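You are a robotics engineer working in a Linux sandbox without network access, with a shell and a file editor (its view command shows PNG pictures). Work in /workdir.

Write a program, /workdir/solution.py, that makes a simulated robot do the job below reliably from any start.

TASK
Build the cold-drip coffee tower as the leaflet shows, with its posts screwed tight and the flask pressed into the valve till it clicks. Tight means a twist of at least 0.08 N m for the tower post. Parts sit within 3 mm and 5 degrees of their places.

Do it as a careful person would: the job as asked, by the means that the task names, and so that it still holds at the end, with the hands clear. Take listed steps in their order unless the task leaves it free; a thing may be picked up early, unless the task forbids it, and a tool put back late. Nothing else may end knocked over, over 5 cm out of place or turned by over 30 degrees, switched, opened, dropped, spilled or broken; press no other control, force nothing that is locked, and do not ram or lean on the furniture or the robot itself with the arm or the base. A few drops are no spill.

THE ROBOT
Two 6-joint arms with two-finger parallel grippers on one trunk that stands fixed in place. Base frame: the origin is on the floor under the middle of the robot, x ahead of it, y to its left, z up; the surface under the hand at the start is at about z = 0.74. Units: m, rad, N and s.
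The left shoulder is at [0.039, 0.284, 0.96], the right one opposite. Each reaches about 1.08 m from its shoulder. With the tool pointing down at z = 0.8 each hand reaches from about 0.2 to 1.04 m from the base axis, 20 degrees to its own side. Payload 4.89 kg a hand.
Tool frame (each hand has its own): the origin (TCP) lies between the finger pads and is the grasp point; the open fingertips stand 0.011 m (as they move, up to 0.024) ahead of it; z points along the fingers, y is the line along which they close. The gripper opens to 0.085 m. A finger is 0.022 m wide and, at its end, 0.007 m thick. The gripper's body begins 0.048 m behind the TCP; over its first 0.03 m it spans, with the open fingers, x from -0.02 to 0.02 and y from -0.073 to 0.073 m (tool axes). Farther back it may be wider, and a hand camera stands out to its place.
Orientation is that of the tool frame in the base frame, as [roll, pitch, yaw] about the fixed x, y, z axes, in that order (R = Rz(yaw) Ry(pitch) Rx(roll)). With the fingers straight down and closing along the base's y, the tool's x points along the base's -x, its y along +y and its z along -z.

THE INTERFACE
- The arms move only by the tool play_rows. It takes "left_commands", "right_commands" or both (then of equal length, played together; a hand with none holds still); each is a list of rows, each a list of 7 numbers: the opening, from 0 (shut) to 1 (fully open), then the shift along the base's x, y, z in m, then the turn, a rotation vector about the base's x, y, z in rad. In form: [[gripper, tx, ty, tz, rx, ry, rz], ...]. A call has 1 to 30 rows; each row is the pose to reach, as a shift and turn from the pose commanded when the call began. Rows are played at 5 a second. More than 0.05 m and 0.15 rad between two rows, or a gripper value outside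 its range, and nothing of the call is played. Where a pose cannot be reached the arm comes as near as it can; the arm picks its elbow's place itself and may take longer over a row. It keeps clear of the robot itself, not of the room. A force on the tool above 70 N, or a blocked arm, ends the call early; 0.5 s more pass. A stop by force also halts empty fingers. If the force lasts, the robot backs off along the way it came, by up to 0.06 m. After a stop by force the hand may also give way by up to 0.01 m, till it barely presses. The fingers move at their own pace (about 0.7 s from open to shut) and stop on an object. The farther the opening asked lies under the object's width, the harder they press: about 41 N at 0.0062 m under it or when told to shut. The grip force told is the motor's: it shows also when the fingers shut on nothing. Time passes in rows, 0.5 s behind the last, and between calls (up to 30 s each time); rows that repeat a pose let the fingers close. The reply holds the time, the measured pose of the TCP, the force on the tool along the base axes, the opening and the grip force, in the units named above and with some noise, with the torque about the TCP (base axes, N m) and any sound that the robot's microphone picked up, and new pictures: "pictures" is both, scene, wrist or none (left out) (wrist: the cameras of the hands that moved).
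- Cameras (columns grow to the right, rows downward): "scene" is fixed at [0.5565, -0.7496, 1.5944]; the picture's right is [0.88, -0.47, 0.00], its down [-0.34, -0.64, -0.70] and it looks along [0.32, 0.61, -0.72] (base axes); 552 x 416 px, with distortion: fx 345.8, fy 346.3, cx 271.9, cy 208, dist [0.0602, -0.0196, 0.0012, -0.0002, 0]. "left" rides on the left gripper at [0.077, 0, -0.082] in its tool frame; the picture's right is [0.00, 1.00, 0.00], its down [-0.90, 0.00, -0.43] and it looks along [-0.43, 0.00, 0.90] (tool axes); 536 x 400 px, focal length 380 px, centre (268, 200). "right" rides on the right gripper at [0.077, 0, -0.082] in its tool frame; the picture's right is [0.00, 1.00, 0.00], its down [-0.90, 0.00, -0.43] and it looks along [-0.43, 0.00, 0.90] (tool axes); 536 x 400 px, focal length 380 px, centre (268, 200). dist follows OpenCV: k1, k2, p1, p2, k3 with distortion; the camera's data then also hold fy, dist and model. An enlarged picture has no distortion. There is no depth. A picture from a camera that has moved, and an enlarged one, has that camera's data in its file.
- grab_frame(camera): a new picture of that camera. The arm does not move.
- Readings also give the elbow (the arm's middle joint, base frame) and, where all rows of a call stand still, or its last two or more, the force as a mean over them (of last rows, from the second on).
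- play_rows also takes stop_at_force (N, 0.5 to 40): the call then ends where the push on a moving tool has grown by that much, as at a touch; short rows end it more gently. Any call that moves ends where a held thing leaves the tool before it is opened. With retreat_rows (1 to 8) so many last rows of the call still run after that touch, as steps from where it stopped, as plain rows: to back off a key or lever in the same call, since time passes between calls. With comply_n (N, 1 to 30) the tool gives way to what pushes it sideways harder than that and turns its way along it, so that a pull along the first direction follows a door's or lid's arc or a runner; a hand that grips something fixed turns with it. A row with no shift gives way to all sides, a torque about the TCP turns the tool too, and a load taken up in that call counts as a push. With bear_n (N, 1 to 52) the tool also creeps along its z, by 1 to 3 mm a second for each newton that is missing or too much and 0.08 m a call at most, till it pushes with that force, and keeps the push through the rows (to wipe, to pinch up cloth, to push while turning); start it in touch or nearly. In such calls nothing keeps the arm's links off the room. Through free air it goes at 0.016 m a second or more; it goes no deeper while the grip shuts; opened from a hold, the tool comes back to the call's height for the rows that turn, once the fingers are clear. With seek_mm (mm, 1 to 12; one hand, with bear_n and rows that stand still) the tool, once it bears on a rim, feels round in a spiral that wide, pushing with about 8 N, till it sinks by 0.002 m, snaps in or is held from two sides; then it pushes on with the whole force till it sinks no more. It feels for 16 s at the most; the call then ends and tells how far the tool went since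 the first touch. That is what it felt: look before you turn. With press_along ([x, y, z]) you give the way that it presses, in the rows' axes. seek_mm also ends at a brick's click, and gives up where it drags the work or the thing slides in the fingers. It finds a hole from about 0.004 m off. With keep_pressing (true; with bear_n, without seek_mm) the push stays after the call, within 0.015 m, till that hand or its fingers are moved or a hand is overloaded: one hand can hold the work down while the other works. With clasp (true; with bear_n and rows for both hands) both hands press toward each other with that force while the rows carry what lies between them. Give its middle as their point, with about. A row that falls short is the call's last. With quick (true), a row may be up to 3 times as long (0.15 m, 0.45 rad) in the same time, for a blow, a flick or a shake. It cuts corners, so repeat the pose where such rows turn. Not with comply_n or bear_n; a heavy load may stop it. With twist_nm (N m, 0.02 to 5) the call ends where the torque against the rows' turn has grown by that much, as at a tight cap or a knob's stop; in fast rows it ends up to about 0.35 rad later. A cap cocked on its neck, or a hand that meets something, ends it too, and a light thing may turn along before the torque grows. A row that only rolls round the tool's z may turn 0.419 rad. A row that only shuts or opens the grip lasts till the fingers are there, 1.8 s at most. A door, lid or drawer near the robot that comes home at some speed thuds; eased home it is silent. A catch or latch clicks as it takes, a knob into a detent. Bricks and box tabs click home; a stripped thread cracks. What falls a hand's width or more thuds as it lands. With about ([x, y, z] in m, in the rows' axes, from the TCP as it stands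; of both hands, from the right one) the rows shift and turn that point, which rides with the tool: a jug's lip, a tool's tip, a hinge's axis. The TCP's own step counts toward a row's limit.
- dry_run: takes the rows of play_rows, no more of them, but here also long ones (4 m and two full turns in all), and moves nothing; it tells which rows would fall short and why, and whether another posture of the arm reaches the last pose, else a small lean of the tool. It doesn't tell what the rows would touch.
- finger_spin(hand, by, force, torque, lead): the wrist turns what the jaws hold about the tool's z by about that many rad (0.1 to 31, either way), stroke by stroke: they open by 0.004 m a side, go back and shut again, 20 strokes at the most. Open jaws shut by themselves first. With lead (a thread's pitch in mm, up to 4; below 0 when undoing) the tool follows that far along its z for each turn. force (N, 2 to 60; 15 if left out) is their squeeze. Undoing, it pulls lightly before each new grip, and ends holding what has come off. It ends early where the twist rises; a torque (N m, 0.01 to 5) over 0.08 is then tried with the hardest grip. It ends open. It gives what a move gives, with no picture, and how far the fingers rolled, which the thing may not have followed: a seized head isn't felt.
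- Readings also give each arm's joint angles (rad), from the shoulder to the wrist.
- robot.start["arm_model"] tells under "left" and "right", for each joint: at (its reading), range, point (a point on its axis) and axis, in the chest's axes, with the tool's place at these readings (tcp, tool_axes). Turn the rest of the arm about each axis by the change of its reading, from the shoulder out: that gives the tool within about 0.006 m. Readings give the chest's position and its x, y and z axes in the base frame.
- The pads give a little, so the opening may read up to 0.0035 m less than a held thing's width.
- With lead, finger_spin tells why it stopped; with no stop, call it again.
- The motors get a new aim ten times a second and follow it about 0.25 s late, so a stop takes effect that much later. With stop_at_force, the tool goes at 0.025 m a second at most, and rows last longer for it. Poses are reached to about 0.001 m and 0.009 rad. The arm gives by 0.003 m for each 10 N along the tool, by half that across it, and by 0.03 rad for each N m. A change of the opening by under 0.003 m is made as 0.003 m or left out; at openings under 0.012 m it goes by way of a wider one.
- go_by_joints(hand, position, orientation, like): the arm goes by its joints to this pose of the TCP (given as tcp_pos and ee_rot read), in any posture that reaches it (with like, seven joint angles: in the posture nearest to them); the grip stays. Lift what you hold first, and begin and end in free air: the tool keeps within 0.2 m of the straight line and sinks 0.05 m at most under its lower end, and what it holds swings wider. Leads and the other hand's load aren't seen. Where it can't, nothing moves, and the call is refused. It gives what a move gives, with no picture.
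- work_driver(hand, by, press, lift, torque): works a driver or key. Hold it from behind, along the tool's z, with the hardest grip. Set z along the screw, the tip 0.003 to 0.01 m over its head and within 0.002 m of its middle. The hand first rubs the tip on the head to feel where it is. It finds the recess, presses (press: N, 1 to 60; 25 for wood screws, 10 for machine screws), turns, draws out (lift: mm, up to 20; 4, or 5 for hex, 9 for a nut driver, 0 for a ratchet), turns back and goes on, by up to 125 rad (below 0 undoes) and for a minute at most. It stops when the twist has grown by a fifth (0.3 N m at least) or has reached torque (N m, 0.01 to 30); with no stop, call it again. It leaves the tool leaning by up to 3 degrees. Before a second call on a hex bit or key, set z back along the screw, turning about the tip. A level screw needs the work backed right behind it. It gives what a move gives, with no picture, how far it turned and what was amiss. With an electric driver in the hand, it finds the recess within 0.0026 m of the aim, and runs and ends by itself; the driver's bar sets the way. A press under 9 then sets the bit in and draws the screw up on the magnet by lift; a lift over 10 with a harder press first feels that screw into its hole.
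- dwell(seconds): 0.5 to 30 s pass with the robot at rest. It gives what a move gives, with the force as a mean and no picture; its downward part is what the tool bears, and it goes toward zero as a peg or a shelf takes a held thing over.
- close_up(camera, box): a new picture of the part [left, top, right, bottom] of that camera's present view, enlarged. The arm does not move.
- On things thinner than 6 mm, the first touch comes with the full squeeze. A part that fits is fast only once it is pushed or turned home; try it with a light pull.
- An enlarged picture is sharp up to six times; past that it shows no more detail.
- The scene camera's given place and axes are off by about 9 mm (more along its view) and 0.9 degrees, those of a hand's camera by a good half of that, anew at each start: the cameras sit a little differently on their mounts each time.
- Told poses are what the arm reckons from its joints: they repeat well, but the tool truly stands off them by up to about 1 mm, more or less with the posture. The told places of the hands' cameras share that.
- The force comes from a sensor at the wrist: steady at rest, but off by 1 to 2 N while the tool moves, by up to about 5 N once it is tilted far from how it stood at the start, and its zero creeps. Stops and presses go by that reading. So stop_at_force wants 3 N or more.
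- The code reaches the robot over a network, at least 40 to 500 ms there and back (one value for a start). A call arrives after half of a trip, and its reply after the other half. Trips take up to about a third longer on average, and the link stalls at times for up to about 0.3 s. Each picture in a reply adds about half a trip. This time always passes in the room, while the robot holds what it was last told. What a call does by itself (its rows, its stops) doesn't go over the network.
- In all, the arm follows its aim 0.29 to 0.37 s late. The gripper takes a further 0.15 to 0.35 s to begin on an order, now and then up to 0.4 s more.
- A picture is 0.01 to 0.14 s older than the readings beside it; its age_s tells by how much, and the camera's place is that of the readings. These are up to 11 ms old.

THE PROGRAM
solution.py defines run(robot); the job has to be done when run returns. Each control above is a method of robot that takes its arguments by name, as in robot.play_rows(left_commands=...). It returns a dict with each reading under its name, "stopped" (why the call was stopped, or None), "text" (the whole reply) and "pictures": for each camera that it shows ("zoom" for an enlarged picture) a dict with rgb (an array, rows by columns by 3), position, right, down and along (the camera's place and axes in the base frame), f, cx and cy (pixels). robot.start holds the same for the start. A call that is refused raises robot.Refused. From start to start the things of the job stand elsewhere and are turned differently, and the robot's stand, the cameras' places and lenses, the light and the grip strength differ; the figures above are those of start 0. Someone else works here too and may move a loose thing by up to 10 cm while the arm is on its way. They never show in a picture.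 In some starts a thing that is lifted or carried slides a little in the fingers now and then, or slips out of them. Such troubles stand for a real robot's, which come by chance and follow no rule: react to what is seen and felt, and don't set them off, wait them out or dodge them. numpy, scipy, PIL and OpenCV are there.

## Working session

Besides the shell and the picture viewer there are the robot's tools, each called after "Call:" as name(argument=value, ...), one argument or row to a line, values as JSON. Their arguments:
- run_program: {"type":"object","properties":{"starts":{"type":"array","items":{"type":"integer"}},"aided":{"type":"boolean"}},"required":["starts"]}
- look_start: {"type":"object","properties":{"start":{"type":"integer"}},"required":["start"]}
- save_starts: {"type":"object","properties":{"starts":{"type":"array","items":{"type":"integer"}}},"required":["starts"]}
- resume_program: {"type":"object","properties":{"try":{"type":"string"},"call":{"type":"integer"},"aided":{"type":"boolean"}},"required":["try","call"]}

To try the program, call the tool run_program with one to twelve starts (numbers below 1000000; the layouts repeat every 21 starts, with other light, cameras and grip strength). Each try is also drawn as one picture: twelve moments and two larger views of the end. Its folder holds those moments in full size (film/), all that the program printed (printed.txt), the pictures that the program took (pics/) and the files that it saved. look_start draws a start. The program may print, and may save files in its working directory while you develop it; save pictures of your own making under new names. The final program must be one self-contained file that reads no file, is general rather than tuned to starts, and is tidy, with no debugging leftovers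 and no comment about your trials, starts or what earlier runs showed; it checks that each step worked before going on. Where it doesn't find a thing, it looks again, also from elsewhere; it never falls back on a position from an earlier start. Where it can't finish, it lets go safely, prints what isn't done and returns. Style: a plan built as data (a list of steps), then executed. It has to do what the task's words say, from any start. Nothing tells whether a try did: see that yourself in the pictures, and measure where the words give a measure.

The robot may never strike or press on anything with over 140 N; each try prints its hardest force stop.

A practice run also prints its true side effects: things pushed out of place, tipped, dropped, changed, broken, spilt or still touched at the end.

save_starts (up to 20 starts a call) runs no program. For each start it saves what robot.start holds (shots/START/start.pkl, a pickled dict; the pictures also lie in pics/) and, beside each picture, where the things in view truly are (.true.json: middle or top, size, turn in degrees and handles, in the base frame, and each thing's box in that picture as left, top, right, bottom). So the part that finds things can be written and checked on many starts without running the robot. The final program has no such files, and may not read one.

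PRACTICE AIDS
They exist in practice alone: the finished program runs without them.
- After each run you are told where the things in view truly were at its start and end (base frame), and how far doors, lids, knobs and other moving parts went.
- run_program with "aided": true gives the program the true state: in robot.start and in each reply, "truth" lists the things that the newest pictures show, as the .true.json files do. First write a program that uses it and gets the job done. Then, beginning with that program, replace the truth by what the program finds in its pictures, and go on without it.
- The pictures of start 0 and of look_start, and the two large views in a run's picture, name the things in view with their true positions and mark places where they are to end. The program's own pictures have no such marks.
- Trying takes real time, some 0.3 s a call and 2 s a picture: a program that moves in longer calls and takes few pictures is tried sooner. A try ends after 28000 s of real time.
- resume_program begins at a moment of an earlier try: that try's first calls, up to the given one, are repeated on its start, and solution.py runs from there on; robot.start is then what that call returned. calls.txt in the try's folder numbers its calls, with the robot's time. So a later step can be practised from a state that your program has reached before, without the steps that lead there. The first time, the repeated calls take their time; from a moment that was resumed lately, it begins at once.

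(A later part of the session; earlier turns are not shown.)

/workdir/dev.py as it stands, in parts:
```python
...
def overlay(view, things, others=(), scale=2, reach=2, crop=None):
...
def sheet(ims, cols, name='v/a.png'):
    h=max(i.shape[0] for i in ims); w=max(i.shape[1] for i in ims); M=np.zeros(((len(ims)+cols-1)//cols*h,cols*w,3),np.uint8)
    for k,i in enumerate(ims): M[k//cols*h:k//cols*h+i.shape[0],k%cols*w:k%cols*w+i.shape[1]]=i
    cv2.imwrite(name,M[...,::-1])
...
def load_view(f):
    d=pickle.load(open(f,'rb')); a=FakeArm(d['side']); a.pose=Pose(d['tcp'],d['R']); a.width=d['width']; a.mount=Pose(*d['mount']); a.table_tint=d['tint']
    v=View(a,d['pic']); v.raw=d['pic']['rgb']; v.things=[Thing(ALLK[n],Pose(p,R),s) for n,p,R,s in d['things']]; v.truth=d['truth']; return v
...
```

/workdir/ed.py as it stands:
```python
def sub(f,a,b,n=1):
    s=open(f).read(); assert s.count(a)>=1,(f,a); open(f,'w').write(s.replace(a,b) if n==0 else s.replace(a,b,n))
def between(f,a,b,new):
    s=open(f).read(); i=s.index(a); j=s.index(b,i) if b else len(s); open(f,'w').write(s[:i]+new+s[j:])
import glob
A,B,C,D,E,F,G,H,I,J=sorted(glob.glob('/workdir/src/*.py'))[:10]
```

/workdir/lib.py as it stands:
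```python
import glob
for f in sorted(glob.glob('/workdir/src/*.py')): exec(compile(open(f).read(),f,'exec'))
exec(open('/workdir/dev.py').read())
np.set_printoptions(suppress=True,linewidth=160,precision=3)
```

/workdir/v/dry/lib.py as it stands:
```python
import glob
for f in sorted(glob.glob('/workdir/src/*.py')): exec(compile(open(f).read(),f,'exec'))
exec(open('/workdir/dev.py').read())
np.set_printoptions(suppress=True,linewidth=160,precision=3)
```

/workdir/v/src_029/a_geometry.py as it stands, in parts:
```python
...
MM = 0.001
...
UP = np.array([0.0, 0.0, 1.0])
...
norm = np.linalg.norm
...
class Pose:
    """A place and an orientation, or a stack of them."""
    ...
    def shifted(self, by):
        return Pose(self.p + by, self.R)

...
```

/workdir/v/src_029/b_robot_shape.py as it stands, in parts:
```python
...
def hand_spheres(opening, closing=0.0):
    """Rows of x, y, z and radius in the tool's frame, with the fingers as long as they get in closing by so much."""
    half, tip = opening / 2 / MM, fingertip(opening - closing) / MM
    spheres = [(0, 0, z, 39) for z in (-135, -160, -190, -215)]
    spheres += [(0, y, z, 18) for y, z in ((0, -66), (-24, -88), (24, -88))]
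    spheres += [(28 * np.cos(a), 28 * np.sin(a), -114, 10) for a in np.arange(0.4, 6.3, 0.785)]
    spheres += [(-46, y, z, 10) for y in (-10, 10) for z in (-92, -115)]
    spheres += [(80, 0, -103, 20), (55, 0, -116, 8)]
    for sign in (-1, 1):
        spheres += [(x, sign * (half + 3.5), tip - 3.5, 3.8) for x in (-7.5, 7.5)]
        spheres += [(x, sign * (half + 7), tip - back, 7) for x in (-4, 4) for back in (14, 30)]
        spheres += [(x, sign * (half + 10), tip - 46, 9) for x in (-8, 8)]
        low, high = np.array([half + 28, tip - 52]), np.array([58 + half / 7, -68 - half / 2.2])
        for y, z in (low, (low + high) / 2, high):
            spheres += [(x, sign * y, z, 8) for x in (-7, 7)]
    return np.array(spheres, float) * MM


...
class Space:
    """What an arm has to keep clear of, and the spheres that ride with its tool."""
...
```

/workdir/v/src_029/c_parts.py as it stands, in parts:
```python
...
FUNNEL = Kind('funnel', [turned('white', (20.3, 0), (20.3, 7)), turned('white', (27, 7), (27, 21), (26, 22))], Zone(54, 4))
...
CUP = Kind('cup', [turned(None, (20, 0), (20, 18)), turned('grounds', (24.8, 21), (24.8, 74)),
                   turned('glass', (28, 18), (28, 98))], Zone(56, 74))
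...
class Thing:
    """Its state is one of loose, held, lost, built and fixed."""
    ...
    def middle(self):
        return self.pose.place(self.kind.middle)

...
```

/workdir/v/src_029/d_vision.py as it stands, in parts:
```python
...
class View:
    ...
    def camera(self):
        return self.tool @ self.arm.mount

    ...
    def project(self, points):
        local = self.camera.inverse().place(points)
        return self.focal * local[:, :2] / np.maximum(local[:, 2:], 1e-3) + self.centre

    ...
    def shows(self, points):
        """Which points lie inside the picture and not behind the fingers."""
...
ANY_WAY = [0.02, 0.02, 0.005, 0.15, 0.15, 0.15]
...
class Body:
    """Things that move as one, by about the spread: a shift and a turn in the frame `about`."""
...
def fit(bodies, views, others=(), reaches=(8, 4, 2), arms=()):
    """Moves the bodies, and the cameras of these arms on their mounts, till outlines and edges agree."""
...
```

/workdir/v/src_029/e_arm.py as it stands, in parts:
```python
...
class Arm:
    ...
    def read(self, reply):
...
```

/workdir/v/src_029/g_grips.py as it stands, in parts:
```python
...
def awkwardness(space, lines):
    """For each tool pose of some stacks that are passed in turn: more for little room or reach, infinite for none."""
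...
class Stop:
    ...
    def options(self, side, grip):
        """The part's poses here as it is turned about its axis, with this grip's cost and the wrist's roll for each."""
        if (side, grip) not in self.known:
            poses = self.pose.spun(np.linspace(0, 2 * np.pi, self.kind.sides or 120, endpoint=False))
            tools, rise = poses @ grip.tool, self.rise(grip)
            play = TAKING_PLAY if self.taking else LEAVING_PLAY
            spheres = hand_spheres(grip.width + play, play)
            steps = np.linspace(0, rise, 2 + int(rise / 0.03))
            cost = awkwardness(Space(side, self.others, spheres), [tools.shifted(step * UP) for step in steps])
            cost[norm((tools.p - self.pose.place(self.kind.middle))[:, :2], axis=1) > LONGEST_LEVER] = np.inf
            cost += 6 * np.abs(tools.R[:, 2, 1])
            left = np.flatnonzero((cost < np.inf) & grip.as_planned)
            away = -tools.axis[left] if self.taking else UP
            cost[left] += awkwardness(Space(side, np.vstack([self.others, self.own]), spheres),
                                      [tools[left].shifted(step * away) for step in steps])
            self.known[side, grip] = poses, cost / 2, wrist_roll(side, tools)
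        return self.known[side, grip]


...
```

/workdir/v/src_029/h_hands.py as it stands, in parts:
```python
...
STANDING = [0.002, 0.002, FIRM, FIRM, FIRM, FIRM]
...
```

```bash
cd /workdir; ls runs | tail -30; ls runs/029_start22 | grep -v -E "^(view|fit)" | head -50; cat v/track.py; cat v/st.py; cat v/c.py
```

```text
023_start1
023_start2
023_start3
023_start4
023_start5
023_start6
023_start7
024_start10
024_start11
024_start12
024_start13
024_start4
024_start6
024_start8
024_start9
025_start13
026_start13
027_start13
028_start13
029_start10
029_start13
029_start15
029_start16
029_start18
029_start19
029_start22
029_start23
029_start35
029_start38
030_start38
calls.txt
film
film.png
log.txt
pics
printed.txt
solution.py
state00_0.pkl
state01_50.pkl
state02_90.pkl
state03_112.pkl
state04_118.pkl
state05_140.pkl
state06_146.pkl
state07_168.pkl
state08_176.pkl
state09_202.pkl
state10_227.pkl
state11_255.pkl
state12_378.pkl
state13_400.pkl
state14_422.pkl
state15_445.pkl
state16_466.pkl
state17_487.pkl
state18_553.pkl
state19_597.pkl
state20_618.pkl
trace.txt
import sys,glob,pickle
d,name=sys.argv[1:3]; last=None
for f in sorted(glob.glob('runs/%s/view*.pkl'%d)):
    v=pickle.load(open(f,'rb')); t=[(x['centre'],x['yaw'],x['tilt']) for x in v['truth'] or [] if name in x['name']]
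    if t and (last is None or max(abs(a-b) for a,b in zip(t[0][0],last[0][0]))>0.0015 or abs(t[0][2]-last[0][2])>1): print(f[-7:-4],t); last=t
    elif t: print(f[-7:-4],end=' ')
import sys; exec(open('lib.py').read())
def true_tower(v,prev):
    T=true_things(v.truth); b=[t for t in T if t.kind is BASE]; return b[0] if b else prev
for d in sys.argv[1:]:
    res=[]; tb=None
    for f in sorted(glob.glob('runs/%s/view*.pkl'%d)):
        v=load_view(f); tb=true_tower(v,tb); held=[t for t in v.things if t.state=='held']; tower=[t for t in v.things if t.state=='built']
        if not held or not tower or norm((held[0].pose.p-tb.pose.p)[:2])>0.1 or held[0].pose.p[2]<0.765: continue
        base=[t for t in tower if t.kind is BASE][0]; others=[t for t in v.things if t not in tower and t.state!='lost']
        fix=Pose(tb.pose.p*[1,1,0],yawed(wrapped(tb.pose.yaw-base.pose.yaw,2*np.pi/3)))@Pose(-base.pose.p*[1,1,0]); out=[]
        for name,stages in (('free',(([.01,FIRM],(12,6)),([.01,.1],(3,2)))),('damp',(([.0004,.004],(4,2)),))):
            G=[Thing(t.kind,fix@t.pose) for t in tower]; gb=G[tower.index(base)]; p0=gb.pose
            for (s,y),reaches in stages: body=fit([Body(G,[s,s,FIRM,FIRM,FIRM,y],Pose(gb.pose.p))],[v],others,reaches)
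            out.append('%s %4.1f %4.1f s%.2f n%3d'%(name,norm(gb.pose.p-p0.p)/MM,np.degrees(wrapped(gb.pose.yaw-p0.yaw)),body.support,body.marks))
        if len(sys.argv)<4 or float(out[0].split()[1])>2 or abs(float(out[0].split()[2]))>1.2: print(d[4:],f[-7:-4],held[0].kind.name[:5],*out,sep=' | ')
exec(open('lib.py').read())
def case(d,n,call):
    v=load_view('runs/%s/view%03d.pkl'%(d,n)); line=[l for l in open('runs/%s/trace.txt'%d) if l.startswith('%d t'%call)][0]
    p=np.array(line.split(' p [')[1].split(']')[0].split(),float)*MM; tool=Pose(p,v.tool.R)
    posts=[t for t in true_things(v.truth) if t.kind is POST]
    D=np.vstack([Thing(POST,Pose(np.r_[t.pose.p[:2],0.7565])).drums() for t in posts]); sph=hand_spheres(v.width)
    g=depth_outside(tool.place(sph[:,:3]),D)-sph[:,3]; k=np.argsort(g)[:3]; J,L=posture(v.arm.side,stacked([tool]))
    print(d,call,len(posts),'w',v.width,line.split(' F ')[1][:48],'link %.0f'%((depth_outside(L[0],D)-LINK_RADII).min()/MM))
    for i in k: print('    sphere',i,(sph[i]/MM).round(),'gap %.1f'%(g[i]/MM))
    for t in posts:
        pts=tool.inverse().place(np.c_[np.tile(t.pose.p[:2],(60,1)),np.linspace(.76,1.0535,60)]); dd=(norm(pts[:,None]-sph[:,:3],axis=-1)-sph[:,3]).min(1)
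        if dd.min()<0.03: print('    post axis nearest (tool mm)',(pts[dd.argmin()]/MM).round(),'z %.3f'%np.linspace(.76,1.0535,60)[dd.argmin()])
case('029_start10',69,291); case('029_start10',70,304); case('029_start10',80,637); case('029_start15',88,688); case('029_start15',89,706)
```

```bash
cd /workdir; for s in 15 22 38 19 13; do echo "== $s"; python3 v/track.py 029_start$s funnel; echo; grep -E "== step (9|10|11|12) " runs/029_start$s/log.txt | cut -c1-60; done; awk '/== step 9/,/== step 11/' runs/029_start22/log.txt | cut -c1-170
```

```text
== 15
001 [([0.691, -0.362, 0.751], 16.0, 0)]
002 003 004 005 006 007 008 009 010 011 012 013 014 015 016 017 018 019 020 021 022 023 024 025 026 027 028 029 030 031 032 033 034 035 036 037 038 039 040 041 042 043 044 045 046 047 048 [([0.711, -0.362, 0.751], 20.0, 0)]
049 050 051 052 053 054 055 056 057 058 059 060 061 062 063 064 065 066 067 068 069 070 071 072 073 074 075 076 077 078 079 080 081 082 083 084 085 086 087 088 089 090 091 092 093 [([0.667, -0.081, 1.076], 46.0, 0)]
094 [([0.667, -0.081, 0.918], 46.0, 0)]
095 [([0.667, -0.081, 0.861], 45.0, 0)]
096 097 098 099 100 101 102 103 [([0.708, -0.187, 0.761], -87.0, 45)]
104 105 106 107 108 109 110 111 112 113 114 115 116 117 118 119 120 121 122 123 124 125 126 127 128 129 130 131 132 133 134 135 136 
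785/90 == step 9 put the funnel on the carafe t 1982.40 cpu 
811/95 == step 10 slide the large holder down the posts t 20
839/99 == step 11 put the cup in the large holder t 2116.20 
905/103 == step 12 lay the spreader in the cup t 2242.70 cpu
== 22
001 [([0.694, -0.144, 0.751], 137.0, 0)]
002 003 004 005 006 007 008 009 010 011 012 013 014 015 016 017 018 019 020 021 022 023 [([0.699, -0.214, 0.783], 132.0, 0)]
024 [([0.7, -0.214, 0.751], 133.0, 0)]
025 026 027 028 029 030 031 032 033 034 035 036 037 038 039 040 041 042 043 044 045 046 047 048 049 050 051 [([0.711, -0.02, 1.077], 147.0, 0)]
052 [([0.712, -0.02, 0.919], 147.0, 0)]
053 [([0.713, -0.02, 0.861], 147.0, 0)]
054 055 056 057 058 059 060 061 062 [([0.714, -0.016, 0.867], 154.0, 16)]
063 064 065 066 067 068 069 070 071 072 073 074 075 076 077 078 079 080 081 082 083 084 085 086 087 088 089 090 091 092 093 094 095 096 
202/48 == step 9 put the funnel on the carafe t 789.90 cpu 8
227/53 == step 10 slide the large holder down the posts t 84
255/57 == step 11 put the cup in the large holder t 913.90 c
378/62 == step 12 lay the spreader in the cup t 1111.10 cpu 
== 38
001 [([0.591, 0.164, 0.751], 155.0, 0)]
002 003 004 005 006 007 008 009 010 011 012 013 014 015 016 017 018 019 020 021 022 023 024 025 026 027 028 029 030 031 032 033 034 035 036 037 038 039 040 041 042 043 044 045 [([0.673, 0.035, 1.076], 147.0, 1)]
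046 [([0.674, 0.036, 0.918], 147.0, 1)]
047 [([0.673, 0.035, 0.861], 147.0, 0)]
048 049 050 051 052 053 054 055 [([0.677, 0.034, 0.867], -176.0, 16)]
056 057 058 059 060 061 062 063 064 065 066 067 068 069 070 071 072 073 074 075 076 077 078 079 080 081 082 083 084 085 086 087 088 
180/42 == step 9 put the funnel on the carafe t 708.60 cpu 7
206/47 == step 10 slide the large holder down the posts t 77
233/51 == step 11 put the cup in the large holder t 833.90 c
308/56 == step 12 lay the spreader in the cup t 965.30 cpu 7
== 19
001 [([0.611, -0.314, 0.751], -46.0, 0)]
002 003 004 005 006 007 008 009 010 011 012 013 014 015 016 017 018 019 020 021 022 023 024 025 026 027 028 029 030 031 032 033 034 035 036 037 038 039 040 041 042 043 044 045 046 047 048 049 050 051 052 053 054 055 [([0.684, 0.024, 1.077], -13.0, 1)]
056 [([0.684, 0.024, 0.919], -13.0, 1)]
057 [([0.684, 0.024, 0.861], -13.0, 0)]
058 059 060 061 062 063 064 065 066 067 068 069 070 071 072 073 074 075 076 077 078 079 080 081 082 083 084 085 086 087 088 089 090 091 092 093 094 095 096 097 098 099 100 101 102 103 104 105 
208/52 == step 9 put the funnel on the carafe t 741.60 cpu 9
233/57 == step 10 slide the large holder down the posts t 79
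262/61 == step 11 put the cup in the large holder t 856.10 c
337/66 == step 12 lay the spreader in the cup t 974.50 cpu 1
346/68 == step 12 lay the spreader in the cup t 1000.70 cpu 
== 13
001 [([0.773, -0.505, 0.751], -44.0, 0)]
002 003 004 005 006 007 008 009 010 011 012 013 014 015 016 017 018 019 020 021 022 023 024 025 026 027 028 029 030 031 032 033 034 035 036 037 038 039 040 041 042 043 044 045 046 047 048 049 [([0.691, -0.057, 1.077], -8.0, 0)]
050 [([0.691, -0.057, 0.918], -8.0, 0)]
051 [([0.691, -0.056, 0.861], -8.0, 0)]
052 053 054 055 056 057 058 059 060 061 062 063 064 065 066 067 068 069 070 071 072 073 074 075 076 077 078 079 080 081 082 083 084 085 086 087 088 089 090 091 
200/46 == step 9 put the funnel on the carafe t 733.00 cpu 7
226/51 == step 10 slide the large holder down the posts t 79
260/55 == step 11 put the cup in the large holder t 863.60 c
292/59 == step 12 lay the spreader in the cup t 925.80 cpu 8
202/48 == step 9 put the funnel on the carafe t 789.90 cpu 85 MB 284
202/48 take funnel right tilt 0.00 under
204/49 locate funnel [-0.7 1.3 -0.0] tilt 0.00 1.00 1.00 merit 1.00
207/49   width 53.80 force [0.8 0.1 2.1]
208/50     true-est *funne [-0.2 -0.4 -0. ] t0
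208/50   stands 0.99 [-0.5 0.3 -0.0] 0.99 0.26 0.99 0.10 0.34
211/51     true-est *funne [-0.5 -0.3  0.1] t0
211/51   hold 0.85
211/51   tower [-0.0 0.1] -0.05 support 0.63 427
211/51   bearer [0.7 0.2] merit 0.56 81
215/52     true-est *funne [-0.4 -0.9  0.2] t0
215/52   hold 0.91
215/52   tower [-0.0 0.1] -0.01 support 0.60 449
215/52   bearer [0.3 0.4] merit 0.59 94
219/52   lower False [-0.5 -0.6 16.9] push [0.8 -0.8 -0.1] Tz 0.03
221/52   lower False [-0.5 -0.3 8.5] push [0.1 0.3 0.4] Tz 0.04
223/52   lower True [-0.3 -0.5 -0.5] push [0.9 -0.0 2.5] Tz 0.03
227/53 confirm funnel [-0.1 -0.6 -0.0] merit 0.98 1.00 52
227/53 == step 10 slide the large holder down the posts t 846.30 cpu 88 MB 284
227/53 take large holder left tilt 25.00 under
230/54 locate large holder [-0.4 -0.2 -0.0] tilt 0.00 0.99 0.99 merit 0.99
233/54   width 28.20 force [0.2 -0.3 -1.6]
234/55     true-est *large [ 0.8  0.1 -0. ] t0
234/55   stands 0.93 [-0.2 -0.3 0.1] 0.93 0.93 0.93 0.34 0.15
237/56     true-est *large [ 0.4 -0.7  0.2] t0
237/56   hold 0.80
237/56   tower [0.0 0.0] 0.00 support 0.00 0
237/56   bearer [0.0 0.0] merit 0.00 0
241/56   lower False [0.6 -0.0 167.8] push [-0.3 -0.2 0.1] Tz -0.02
243/56   lower False [0.4 -0.1 127.7] push [-0.1 -0.0 0.5] Tz -0.03
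245/56   lower False [0.4 -0.2 87.5] push [-0.2 -0.1 0.2] Tz -0.01
247/56   lower False [0.5 -0.3 47.3] push [0.0 0.0 0.3] Tz 0.00
249/56   lower False [0.4 -0.2 7.8] push [-0.4 -0.0 0.3] Tz -0.01
251/56   lower True [0.5 -0.3 -0.1] push [0.0 -0.3 2.7] Tz 0.00
255/57 confirm large holder [-0.4 0.0 -0.0] merit 1.00 1.00 25
255/57 == step 11 put the cup in the large holder t 913.90 cpu 91 MB 284
```

```bash
cd /workdir; export OMP_NUM_THREADS=1; cat lib.py; cat > v/fun.py <<'EOF'
import sys; exec(open('lib.py').read())
ims=[]
for d in sys.argv[1:]:
    for f in sorted(glob.glob('runs/%s/view*.pkl'%d)):
        v=load_view(f); th=[t for t in v.things if t.kind is FUNNEL and t.state=='built']
        if not th or not any(t.kind is CUP and t.state=='built' for t in v.things): continue
        t=th[0]; ray=t.middle-v.camera.p; el=np.degrees(np.arcsin(-ray[2]/norm(ray)))
        if el>50 or not v.shows(t.middle[None])[0]: continue
        others=[u for u in v.things if u is not t and u.state!='lost']
        g=Thing(FUNNEL,t.pose); b=fit([Body([g],STANDING,Pose(g.pose.p))],[v],others,(5,3,2))
        g2=Thing(FUNNEL,t.pose); b2=fit([Body([g2],ANY_WAY,Pose(g2.middle))],[v],others,(12,8,4,2))
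        print(d[4:],f[-7:-4],'el %.0f d %.2f'%(el,norm(ray)),'nom %.2f %.2f n%d %.1f'%(b.support,b.snugness,b.marks,norm(g.middle-t.middle)/MM),'free %.2f %.2f tilt %.0f %.1f'%(b2.support,b2.snugness,np.degrees(g2.pose.tilt),norm(g2.middle-t.middle)/MM))
        c=v.project(t.middle[None])[0]; im=overlay(v,[g],others,scale=4)[::-1,::-1]; im=cv2.getRectSubPix(np.ascontiguousarray(im),(300,300),tuple(map(float,c*4)))[::-1,::-1].copy()
        cv2.putText(im,d[9:]+' '+f[-7:-4],(4,290),0,0.6,(255,255,0),2); ims.append(im)
sheet(ims[:24],6)
EOF
rm -f v/a.png; python3 v/fun.py 029_start22 029_start38 029_start15 029_start16 029_start18 029_start19 029_start13 029_start23
```

```text
import glob
for f in sorted(glob.glob('/workdir/src/*.py')): exec(compile(open(f).read(),f,'exec'))
exec(open('/workdir/dev.py').read())
np.set_printoptions(suppress=True,linewidth=160,precision=3)Traceback (most recent call last):
  File "/workdir/v/fun.py", line 15, in <module>
    sheet(ims[:24],6)
    ~~~~~^^^^^^^^^^^^
  File "<string>", line 46, in sheet
ValueError: max() iterable argument is empty
```

```bash
cd /workdir; export OMP_NUM_THREADS=1; sed -i 's/el>50/el>68/; s/ or not any(t.kind is CUP and t.state==.built. for t in v.things)//' v/fun.py; rm -f v/a.png; python3 v/fun.py 029_start22 029_start38 029_start15 029_start16 029_start18 029_start19 029_start13 029_start23 029_start10 | head -60
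```

```text
start22 078 el 68 d 0.40 nom 0.00 0.00 n0 0.0 free 0.00 0.00 tilt 0 0.0
start22 092 el 61 d 0.50 nom 1.00 1.00 n8 1.5 free 1.00 1.00 tilt 0 2.0
start15 114 el 67 d 0.40 nom 0.00 0.00 n0 0.0 free 0.00 0.00 tilt 0 0.0
start15 115 el 67 d 0.40 nom 0.00 0.00 n0 0.0 free 0.00 0.00 tilt 0 0.0
start15 122 el 68 d 0.39 nom 0.00 0.00 n0 0.0 free 0.00 0.00 tilt 0 0.0
start15 123 el 68 d 0.39 nom 0.00 0.00 n0 0.0 free 0.00 0.00 tilt 0 0.0
start15 132 el 62 d 0.50 nom 0.00 1.00 n3 0.4 free 0.00 1.00 tilt 0 1.6
start18 070 el 67 d 0.36 nom 0.00 0.00 n0 0.0 free 0.00 0.00 tilt 0 0.0
start18 071 el 67 d 0.36 nom 0.00 0.00 n0 0.0 free 0.00 0.00 tilt 0 0.0
start18 074 el 67 d 0.40 nom 0.00 0.00 n0 0.0 free 0.00 0.00 tilt 0 0.0
start18 075 el 67 d 0.40 nom 0.00 0.00 n0 0.0 free 0.00 0.00 tilt 0 0.0
start18 100 el 62 d 0.49 nom 1.00 1.00 n4 0.2 free 1.00 1.00 tilt 0 0.8
start19 088 el 68 d 0.41 nom 0.00 0.00 n0 0.0 free 0.00 0.00 tilt 0 0.0
start19 089 el 67 d 0.41 nom 0.00 0.00 n0 0.0 free 0.00 0.00 tilt 0 0.0
start13 070 el 68 d 0.40 nom 0.00 0.00 n0 0.0 free 0.00 0.00 tilt 0 0.0
start13 071 el 68 d 0.40 nom 0.00 0.00 n0 0.0 free 0.00 0.00 tilt 0 0.0
start23 070 el 68 d 0.40 nom 0.00 0.00 n0 0.0 free 0.00 0.00 tilt 0 0.0
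start23 071 el 68 d 0.40 nom 0.00 0.00 n0 0.0 free 0.00 0.00 tilt 0 0.0
start23 074 el 68 d 0.40 nom 0.00 0.00 n0 0.0 free 0.00 0.00 tilt 0 0.0
start23 075 el 68 d 0.40 nom 0.00 0.00 n0 0.0 free 0.00 0.00 tilt 0 0.0
start23 088 el 62 d 0.50 nom 1.00 1.00 n8 1.2 free 1.00 1.00 tilt 0 1.4
start10 074 el 61 d 0.45 nom 0.56 0.56 n9 2.2 free 0.70 1.00 tilt 0 6.1
start10 075 el 61 d 0.45 nom 0.00 0.25 n4 0.3 free 0.00 1.00 tilt 0 2.9
start10 076 el 62 d 0.45 nom 0.33 0.56 n9 1.3 free 0.30 0.80 tilt 0 8.1
start10 084 el 61 d 0.45 nom 0.00 0.60 n5 0.1 free 0.00 0.58 tilt 0 5.3
start10 085 el 62 d 0.45 nom 0.00 0.44 n9 0.3 free 0.67 0.89 tilt 0 9.0
start10 086 el 61 d 0.45 nom 0.00 0.00 n3 0.1 free 0.00 0.32 tilt 0 1.1
start10 105 el 67 d 0.40 nom 0.00 0.00 n0 0.0 free 0.00 0.00 tilt 0 0.0
start10 106 el 67 d 0.40 nom 0.00 0.00 n0 0.0 free 0.00 0.00 tilt 0 0.0
```

```bash
cd /workdir; awk '$1>=849 && $1<=905 && $2 ~ /^t/' runs/029_start15/trace.txt | cut -c1-210; awk '/== step 11/,/== step 12/' runs/029_start15/log.txt | cut -c1-140 | head -14
```

```text
849 t2150 r play_r 1 [0. 0. 0.] p [ 666.4  -82.3 1089.7] F [-0.2  0.5 -1.5] T [-0.08, -0.05, 0.0] w55.5 
850 t2152 r play_r 2 [-0.5  0.3 -0.1] p [ 666.4  -82.3 1089.7] F [-0.2  0.3 -1.9] T [-0.05, -0.05, 0.0] w55.5 
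851 t2153 r play_r 3 [ 0.  0. -0.] p [ 666.4  -82.2 1089.7] F [-0.2  0.5 -2. ] T [-0.08, -0.06, 0.0] w55.5 
852 t2157 r play_r 11 [  0.   0. -40.] p [ 666.2  -81.9 1049.8] F [ 1.   1.3 -1. ] T [-0.19, 0.12, 0.0] w55.5 
853 t2158 r play_r 3 [-0. -0. -0.] p [ 666.2  -81.9 1049.9] F [ 0.9  1.  -0.8] T [-0.15, 0.11, 0.0] w55.5 
854 t2162 r play_r 11 [  0.   0. -40.] p [ 666.3  -81.6 1009.9] F [ 0.8  0.7 -1.9] T [-0.12, 0.08, -0.01] w55.5 
855 t2163 r play_r 3 [-0. -0. -0.] p [ 666.3  -81.6 1009.9] F [ 1.1  0.4 -1.8] T [-0.07, 0.13, -0.01] w55.5 
856 t2165 r play_r 6 [  0.    0.  -20.2] p [666.5 -82.  998.2] F [ 0.2  0.5 -2.2] T [-0.08, -0.01, -0.01] w55.5 {'stopped': "stopped in row 6 (right hand): the force on the tool changed by as much as was asked;
857 t2167 r play_r 3 [-0. -0. -1.] p [666.3 -82.2 997.8] F [ 0.3  0.5 -3. ] T [-0.08, 0.02, -0.02] w55.5 
858 t2168 r play_r 3 [ 0.   0.  -8.1] p [666.3 -82.2 989.9] F [ 0.6  0.3 -2.1] T [-0.05, 0.05, -0.02] w55.5 
859 t2170 r play_r 3 [-0. -0. -0.] p [666.2 -82.2 989.5] F [ 0.4  0.6 -1.8] T [-0.1, 0.02, -0.02] w55.5 
860 t2172 r play_r 7 [  0.    0.  -12.8] p [666.5 -81.9 981.9] F [0.9 1.1 0.8] T [-0.17, 0.07, -0.01] w55.5 {'stopped': "stopped in row 7 (right hand): the force on the tool changed by as much as was asked; the
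861 t2174 r play_r 3 [-0. -0. -1.] p [666.5 -81.9 981.9] F [ 1.   1.4 -0.1] T [-0.21, 0.07, 0.0] w55.5 
862 t2175 r play_r 3 [0.2 0.1 0. ] p [666.5 -81.9 981.9] F [ 1.   1.4 -0.1] T [-0.21, 0.07, 0.01] w55.5 
863 t2177 r play_r 3 [ 0.   0.  -5.2] p [666.5 -81.9 981.8] F [0.8 1.8 0.3] T [-0.25, 0.02, 0.0] w55.5 {'stopped': "stopped in row 3 (right hand): the force on the tool changed by as much as was asked; the comm
864 t2178 r play_r 3 [-0. -0. -1.] p [666.5 -81.9 981.9] F [1.4 1.1 0.2] T [-0.18, 0.11, -0.01] w55.5 
865 t2180 r play_r 3 [0.2 0.1 0. ] p [666.5 -81.9 981.9] F [1.  1.4 0. ] T [-0.22, 0.06, 0.0] w55.5 
866 t2182 r play_r 3 [ 0.   0.  -5.2] p [666.5 -81.9 981.8] F [0.9 1.4 0.7] T [-0.21, 0.04, -0.01] w55.5 {'stopped': "stopped in row 3 (right hand): the force on the tool changed by as much as was asked; the co
867 t2183 r play_r 3 [-0. -0. -1.] p [666.5 -81.9 981.9] F [0.8 1.5 0.2] T [-0.24, 0.04, 0.0] w55.5 
868 t2185 r play_r 3 [0.1 0.1 0. ] p [666.5 -81.9 981.9] F [0.9 1.3 0.1] T [-0.22, 0.05, 0.0] w55.5 
869 t2186 r play_r 3 [ 0.   0.  -5.2] p [666.5 -81.9 981.8] F [1.1 1.1 0.2] T [-0.16, 0.03, 0.0] w55.5 {'stopped': "stopped in row 3 (right hand): the force on the tool changed by as much as was asked; the comm
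870 t2188 r play_r 3 [-0. -0. -1.] p [666.5 -81.9 981.9] F [ 1.1  1.6 -0.1] T [-0.25, 0.07, 0.0] w55.5 
871 t2189 r play_r 3 [0.1 0.1 0. ] p [666.5 -81.9 981.9] F [1.1 1.5 0.1] T [-0.24, 0.06, 0.0] w55.5 
872 t2191 r play_r 3 [ 0.   0.  -5.2] p [666.5 -81.9 981.8] F [0.9 1.2 0.6] T [-0.2, 0.01, 0.0] w55.5 {'stopped': "stopped in row 3 (right hand): the force on the tool changed by as much as was asked; the comma
873 t2192 r play_r 3 [-0. -0. -1.] p [666.5 -81.9 981.9] F [ 0.8  1.2 -0.4] T [-0.19, 0.03, -0.01] w55.5 
874 t2194 r play_r 3 [0.2 0.1 0. ] p [666.5 -81.9 981.9] F [ 0.6  1.2 -0.2] T [-0.19, 0.0, 0.0] w55.5 
875 t2195 r play_r 3 [ 0.   0.  -5.2] p [666.5 -81.9 981.8] F [0.9 0.9 0.4] T [-0.16, 0.02, 0.0] w55.5 {'stopped': "stopped in row 3 (right hand): the force on the tool changed by as much as was asked; the comm
876 t2197 r play_r 3 [-0. -0. -1.] p [666.5 -81.9 981.9] F [ 1.1  1.2 -0.4] T [-0.2, 0.07, 0.0] w55.5 
877 t2198 r play_r 3 [0.1 0.1 0. ] p [666.7 -81.4 981.8] F [0.6 1.1 2.2] T [-0.24, 0.01, -0.02] w55.5 
878 t2200 r play_r 3 [ 0.   0.  -5.1] p [666.7 -81.4 981.8] F [1.1 1.3 1.4] T [-0.21, 0.05, -0.01] w55.5 {'stopped': "stopped in row 3 (right hand): the force on the tool changed by as much as was asked; the co
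879 t2202 r play_r 3 [-0. -0. -1.] p [666.7 -81.4 981.9] F [ 0.9  1.1 -0.1] T [-0.18, 0.05, 0.0] w55.5 
880 t2203 r play_r 3 [0.2 0.1 0. ] p [666.7 -81.4 981.9] F [0.8 1.6 0.2] T [-0.25, 0.04, 0.0] w55.5 
881 t2205 r play_r 3 [ 0.   0.  -5.2] p [666.7 -81.4 981.8] F [1.  1.4 0.2] T [-0.21, 0.03, 0.0] w55.5 {'stopped': "stopped in row 3 (right hand): the force on the tool changed by as much as was asked; the comm
882 t2206 r play_r 3 [-0. -0. -1.] p [666.7 -81.4 981.9] F [0.8 1.3 0. ] T [-0.2, 0.03, 0.0] w55.5 
883 t2208 r play_r 3 [0.1 0.1 0. ] p [666.7 -81.4 981.9] F [0.8 1.1 0. ] T [-0.19, 0.03, 0.0] w55.5 
884 t2209 r play_r 3 [ 0.   0.  -5.2] p [666.7 -81.4 981.8] F [0.8 1.6 0.4] T [-0.24, 0.0, 0.0] w55.5 {'stopped': "stopped in row 3 (right hand): the force on the tool changed by as much as was asked; the comma
885 t2211 r play_r 3 [-0. -0. -1.] p [666.7 -81.4 981.9] F [ 0.7  1.6 -0.2] T [-0.26, 0.02, 0.0] w55.5 
886 t2212 r play_r 3 [0.1 0.1 0. ] p [666.7 -81.4 981.9] F [ 0.7  1.5 -0.2] T [-0.24, 0.02, 0.01] w55.5 
887 t2214 r play_r 3 [ 0.   0.  -5.2] p [666.9 -81.1 982.1] F [0.6 0.8 0.5] T [-0.22, 0.05, -0.01] w55.5 {'stopped': "stopped in row 3 (right hand): the force on the tool changed by as much as was asked; the co
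888 t2215 r play_r 3 [-0. -0. -1.] p [666.9 -81.1 982.1] F [ 0.9  1.1 -0.1] T [-0.25, 0.08, -0.01] w55.5 
889 t2217 r play_r 3 [ 0.   0.  -5.4] p [666.8 -81.1 982. ] F [1.  1.5 0.6] T [-0.23, 0.03, 0.0] w55.5 {'stopped': "stopped in row 3 (right hand): the force on the tool changed by as much as was asked; the comm
890 t2218 r play_r 3 [-0. -0. -1.] p [666.8 -81.1 982.1] F [0.8 1.3 0.1] T [-0.2, 0.03, 0.0] w55.5 
891 t2220 r play_r 3 [0.1 0.1 0. ] p [666.8 -81.1 982.1] F [ 0.6  1.5 -0.1] T [-0.22, 0.01, 0.0] w55.5 
892 t2222 r play_r 3 [ 0.   0.  -5.4] p [666.8 -81.1 982. ] F [0.9 1.  0.5] T [-0.16, 0.03, -0.01] w55.5 {'stopped': "stopped in row 3 (right hand): the force on the tool changed by as much as was asked; the co
893 t2223 r play_r 3 [-0. -0. -1.] p [666.8 -81.1 982.1] F [ 0.7  1.3 -0.1] T [-0.2, 0.02, 0.0] w55.5 
894 t2225 r play_r 3 [0.1 0.1 0. ] p [666.8 -81.1 982.1] F [ 0.8  1.4 -0.1] T [-0.23, 0.03, 0.0] w55.5 
895 t2226 r play_r 3 [ 0.   0.  -5.4] p [666.9 -80.8 982.1] F [0.5 1.3 0.3] T [-0.24, 0.02, -0.01] w55.5 {'stopped': "stopped in row 2 (right hand): the force on the tool changed by as much as was asked; the co
896 t2228 r play_r 3 [-0. -0. -1.] p [667.  -80.8 982.1] F [0.8 1.9 0. ] T [-0.28, 0.05, 0.0] w55.5 
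897 t2229 r play_r 3 [0.1 0.1 0. ] p [667.  -80.8 982.1] F [ 0.9  1.3 -0.1] T [-0.19, 0.06, 0.0] w55.5 
898 t2230 r play_r 3 [ 0.   0.  -5.4] p [667.  -80.9 982.1] F [0.1 1.4 0.7] T [-0.18, 0.03, 0.01] w55.5 {'stopped': "stopped in row 3 (right hand): the force on the tool changed by as much as was asked; the com
899 t2232 r play_r 3 [-0. -0. -1.] p [667.1 -80.9 982.1] F [0.6 1.3 0.1] T [-0.19, 0.1, 0.01] w55.5 
900 t2234 r play_r 3 [ 0.   0.  -5.4] p [667.  -80.9 982. ] F [1.  1.5 1. ] T [-0.22, 0.07, 0.01] w55.5 {'stopped': "stopped in row 3 (right hand): the force on the tool changed by as much as was asked; the com
901 t2235 r play_r 3 [-0. -0. -1.] p [667.  -80.9 982.1] F [0.8 1.4 0.3] T [-0.22, 0.03, 0.0] w55.5 
902 t2237 r play_r 3 [0.  0.  0.7] p [667.  -80.9 982.1] F [1.1 1.4 0.2] T [-0.21, 0.08, 0.0] w55.5 
903 t2239 r play_r 2 [0. 0. 0.] p [667.  -80.9 982. ] F [1.1 1.3 0.2] T [-0.19, 0.11, 0.0] w65.4 
904 t2241 r play_r 9 [ -1.3  -0.9 108.1] p [ 666.5  -81.8 1089.6] F [ 0.2  1.1 -0.8] T [-0.18, 0.0, -0.02] w65.4 
905 t2243 r play_r 1 [0. 0. 0.] p [ 666.5  -81.8 1089.6] F [ 0.3  1.2 -0.9] T [-0.2, 0.02, -0.02] w65.4 
839/99 == step 11 put the cup in the large holder t 2116.20 cpu 140 MB 291
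839/99 take cup right tilt 0.00 under
842/100 locate cup [0.2 0.1 -0.0] tilt 0.00 0.63 0.62 merit 0.63
845/100   width 55.50 force [0.5 0.6 0.5]
846/101     true-est *cup [-0.  -0.5 -0. ] t0
846/101   stands 0.50 [0.6 0.1 -0.0] 0.50 0.50 0.29 0.25 0.29
849/102     true-est *cup [ 0.  -1.2  0. ] t0
849/102   hold 0.74
849/102   tower [-0.6 0.1] 0.09 support 0.78 286
849/102   bearer [0.1 0.2] merit 0.90 24
853/102   lower False [-0.5 -0.7 68.2] push [1.010 0.500 0.890] Tz 0.00
855/102   lower False [-0.4 -0.4 28.2] push [1.2 -0.0 0.1] Tz -0.01
857/102   lower True [-0.0 -0.7 16.1] push [0.4 0.0 -0.6] Tz -0.02
859/102   lower False [-0.1 -0.7 7.8] push [0.8 0.0 -0.0] Tz -0.02
```

```bash
cd /workdir; grep -h "heard" runs/029_start{22,38,19}/trace.txt | cut -c1-200 | head -20; awk '/== step 11/,/== step 12/' runs/029_start38/log.txt | cut -c1-140 | sed -n '1,16p;33,50p'
```

```text
586 t1546 r play_r 3 [-0.  -0.1 -1.3] p [ 710.2  -22.7 1177.5] F [ 0.4 -0.3 20. ] T [0.05, 0.36, 0.04] w46.7 {'heard': 'snap'}
468 t1321 r play_r 3 [-0.1  0.  -1.3] p [ 671.5   29.3 1177.2] F [ 0.9  1.2 19.9] T [0.24, 0.09, 0.03] w47.9 {'heard': 'snap'}
519 t1357 r play_r 3 [ 0.   0.  -1.3] p [ 673.6   26.6 1175.8] F [ 0.4  2.  17.2] T [-0.18, -0.16, -0.22] w47.6 {'heard': 'snap'}
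233/51 == step 11 put the cup in the large holder t 833.90 cpu 75 MB 290
233/51 take cup right tilt 0.00 under
236/52 locate cup [-0.4 0.4 -0.0] tilt 0.00 0.79 0.79 merit 0.79
239/52   width 55.30 force [0.0 -0.5 0.2]
240/53     true-est *cup [ 0.6 -0.8  0. ] t0
240/53   stands 0.60 [0.2 -0.0 0.0] 0.60 0.62 0.56 0.25 0.33
243/54     true-est *cup [ 0.7 -0.6  0. ] t0
243/54   hold 0.61
243/54   tower [-0.1 0.1] -0.07 support 0.81 298
243/54   bearer [0.2 -0.0] merit 1.00 22
247/54   lower False [-0.3 1.2 68.3] push [0.1 -0.1 0.2] Tz 0.01
249/54   lower False [-0.8 0.8 27.7] push [-0.1 -0.2 0.1] Tz 0.00
251/54   lower False [-0.5 1.1 8.4] push [0.0 0.2 0.2] Tz 0.00
253/54   lower True [0.2 1.1 0.3] push [-0.1 0.2 1.7] Tz 0.00
255/54   lower True [0.1 1.1 0.3] push [-0.1 0.2 1.7] Tz 0.01
257/54   lower True [0.1 1.1 0.3] push [-0.0 0.3 1.8] Tz 0.00
291/54   lower True [0.1 1.1 0.3] push [-0.0 0.2 1.9] Tz 0.01
293/54   lower True [0.1 1.1 0.3] push [-0.0 0.2 1.9] Tz 0.01
296/55     true-est *cup [ 0.9 -0.2  0.5] t0 funne [ 4.1 -0.6  5.5] t16
296/55   hold 0.63
296/55   tower [-0.1 -0.2] -0.05 support 0.79 360
296/55   bearer [0.3 0.3] merit 1.00 36
300/55   lower False [-0.7 -0.5 28.0] push [-0.0 0.3 0.4] Tz 0.02
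302/55   lower False [-0.2 -0.3 8.8] push [-0.0 0.1 0.3] Tz 0.01
304/55   lower True [-0.3 -0.7 0.2] push [-0.2 0.1 2.0] Tz 0.03
308/56     true-est funne [ 4.2 -0.4  5.5] t16
308/56 confirm cup [-0.1 -0.1 -0.0] merit 0.66 0.52 161
308/56 == step 12 lay the spreader in the cup t 965.30 cpu 79 MB 290
```

```bash
cd /workdir; export OMP_NUM_THREADS=1; cat > v/e1.py <<'EOF'
exec(open('ed.py').read())
sub(B,"""    spheres += [(0, y, z, 18) for y, z in ((0, -66), (-24, -88), (24, -88))]
""","""    spheres += [(0, y, z, 18) for y, z in ((0, -66), (-24, -88), (24, -88))] + [(0, y, -84, 12) for y in (-43, 43)]
""")
sub(B,"""        for y, z in (low, (low + high) / 2, high):
            spheres += [(x, sign * y, z, 8) for x in (-7, 7)]
    return np.array(spheres, float) * MM
""","""        inner = np.linspace([12.7, -77], [half + 7, tip - 45], 4)
        spheres += [(x, sign * y, z, 8) for y, z in (low, (low + high) / 2, high) for x in (-7, 7)]
        spheres += [(x, sign * y, z, 8) for y, z in inner[1:3] for x in (-11, 11)]
        y, z = (low + high + inner[0] + inner[3]) / 4
        spheres.append((0, sign * y, z, 12))
    return np.array(spheres, float) * MM


def padded(spheres, margin):
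    \"\"\"The hand with a margin around all that lies behind its pads.\"\"\"
    return spheres + np.outer(spheres[:, 2] < -0.02, [0, 0, 0, margin])
""")
sub(G,"""            cost = awkwardness(Space(side, self.others, spheres), [tools.shifted(step * UP) for step in steps])
""","""            space = Space(side, self.others, padded(spheres, 0.004 if self.sink else 0.002))
            cost = awkwardness(space, [tools.shifted(step * UP) for step in steps])
""")
EOF
python3 v/e1.py; cat plan_test.py; python3 v/c.py
```

```text
exec(open('ds.py').read())
import sys,os
STATE['quiet']=True
def bench_of(s):
    st=pickle.load(open('shots/%d/start.pkl'%s,'rb')); import json
    truth={}
    for f in glob.glob('shots/%d/pics/*scene.true.json'%s):
        j=json.load(open(f)); truth=j['things'] if isinstance(j,dict) else j
    T=true_things(truth); posts=sorted([t for t in T if t.kind is POST],key=lambda t:t.pose.p[1])
    T.append(Thing(RACK,Pose(posts[1].pose.p*[1,1,0]+TABLE*UP,yawed(bearing(posts[0].pose.p-posts[2].pose.p))),'fixed'))
    f=[t for t in T if t.kind is FLASK][0]; b=Bench(T,np.array([[0.555,-0.6],[1.25,-0.6],[1.25,0.8],[0.555,0.8]]))
    d=[d for d in DIRS if d.endswith('start%d'%s)]
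    if d:
        k=pickle.load(open(d[0]+'/bench.pk','rb')); b.edge=k['edge']; l=k['leaflet'][0]; back=np.cross(UP,l[3:6]); T.append(Thing(LEAFLET,Pose(l[:3]-0.01*UP-0.0545*back,yawed(bearing(back))),'fixed')); T+=[Thing(BLOCK,Pose(p,R),'fixed') for n,p,R in k['fixed'] if n=='block']
    elif f.pose.tilt<0.1: T.append(Thing(BLOCK,Pose(f.pose.p*[1,1,0]+TABLE*UP),'fixed'))
    return b
def desc(m): return '%s%d%s:%.1f'%(m.side[0],np.degrees(np.arccos(-m.grip.tool.R[2,2])).round(),'u' if m.grip.tool.R[2,0]<=0 else 'o',m.cost) if m else 'NONE'
for s in map(int,sys.argv[1:]):
    b=bench_of(s); B=Builder.__new__(Builder); B.bench,B.plan=b,PLAN; t0=time.time(); base=b.all(BASE)[0]
    site=choose_site(b); print(s,len(b.things),base.pose.p[:2],'->',site[:2],end=' ')
    try:
        for _ in range(12):
            r=B.next_relay(site)
            if not r: break
            t,m=r; o=m.end.options(m.side,m.grip); t.pose=o[0][o[1].argmin()]; print(t.kind.name,desc(m),end='; ')
    except Trouble as e: print('TROUBLE',e)
    print('\n    ',' '.join(step.part.name[:3]+' '+desc(plan_move(Stop(later,part,part.pose,True),tower_stop(later,step,part))) for step,thing,later,part in foresee(b,site,PLAN)),'%.0fs'%(time.time()-t0),flush=True)
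029_start10 291 3 w 0.0558 [2.7 3.2 3.2] T [-0.47, -0.06, 0.26] w55.8 
 link 34
    sphere 60 [  0.  41. -54.  12.] gap -2.4
    sphere 52 [ -7.  59. -56.   8.] gap 2.1
    sphere 8 [  0.  43. -84.  12.] gap 4.2
    post axis nearest (tool mm) [ -8.  46. -64.] z 1.049
    post axis nearest (tool mm) [ 18. -74. -24.] z 1.039
029_start10 304 3 w 0.0558 [1.6 2.7 3.9] T [-0.46, -0.18, 0.16] w55.8 
 link 34
    sphere 60 [  0.  41. -54.  12.] gap -2.3
    sphere 52 [ -7.  59. -56.   8.] gap 1.8
    sphere 8 [  0.  43. -84.  12.] gap 5.3
    post axis nearest (tool mm) [ -9.  47. -63.] z 1.049
    post axis nearest (tool mm) [ 18. -73. -22.] z 1.039
029_start10 637 3 w 0.0554 [-0.6  1.4  2.9] T [-0.34, 0.28, -0.1] w55.4 
 link 34
    sphere 38 [ 11. -20. -60.   8.] gap 1.1
    sphere 41 [  0. -41. -54.  12.] gap 2.5
    sphere 5 [  0. -24. -88.  18.] gap 4.2
    post axis nearest (tool mm) [ 13. -32. -64.] z 1.049
029_start15 688 3 w 0.0475 [-0.1  3.8 -3.1] T [0.12, -0.31, -0.21] w47.5 
 link 34
    sphere 60 [  0.  39. -52.  12.] gap -13.6
    sphere 59 [ 11.  25. -41.   8.] gap 1.0
    sphere 53 [  7.  57. -55.   8.] gap 2.5
    post axis nearest (tool mm) [  1.  40. -57.] z 0.904
029_start15 706 3 w 0.0475 [-0.9  0.1 -1.2] T [0.27, -0.21, 0.03] w47.5 
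 link 34
    sphere 60 [  0.  39. -52.  12.] gap -14.0
    sphere 59 [ 11.  25. -41.   8.] gap 1.2
    sphere 53 [  7.  57. -55.   8.] gap 2.0
    post axis nearest (tool mm) [  2.  40. -56.] z 0.904
    post axis nearest (tool mm) [-18. -73.  -1.] z 0.899
```

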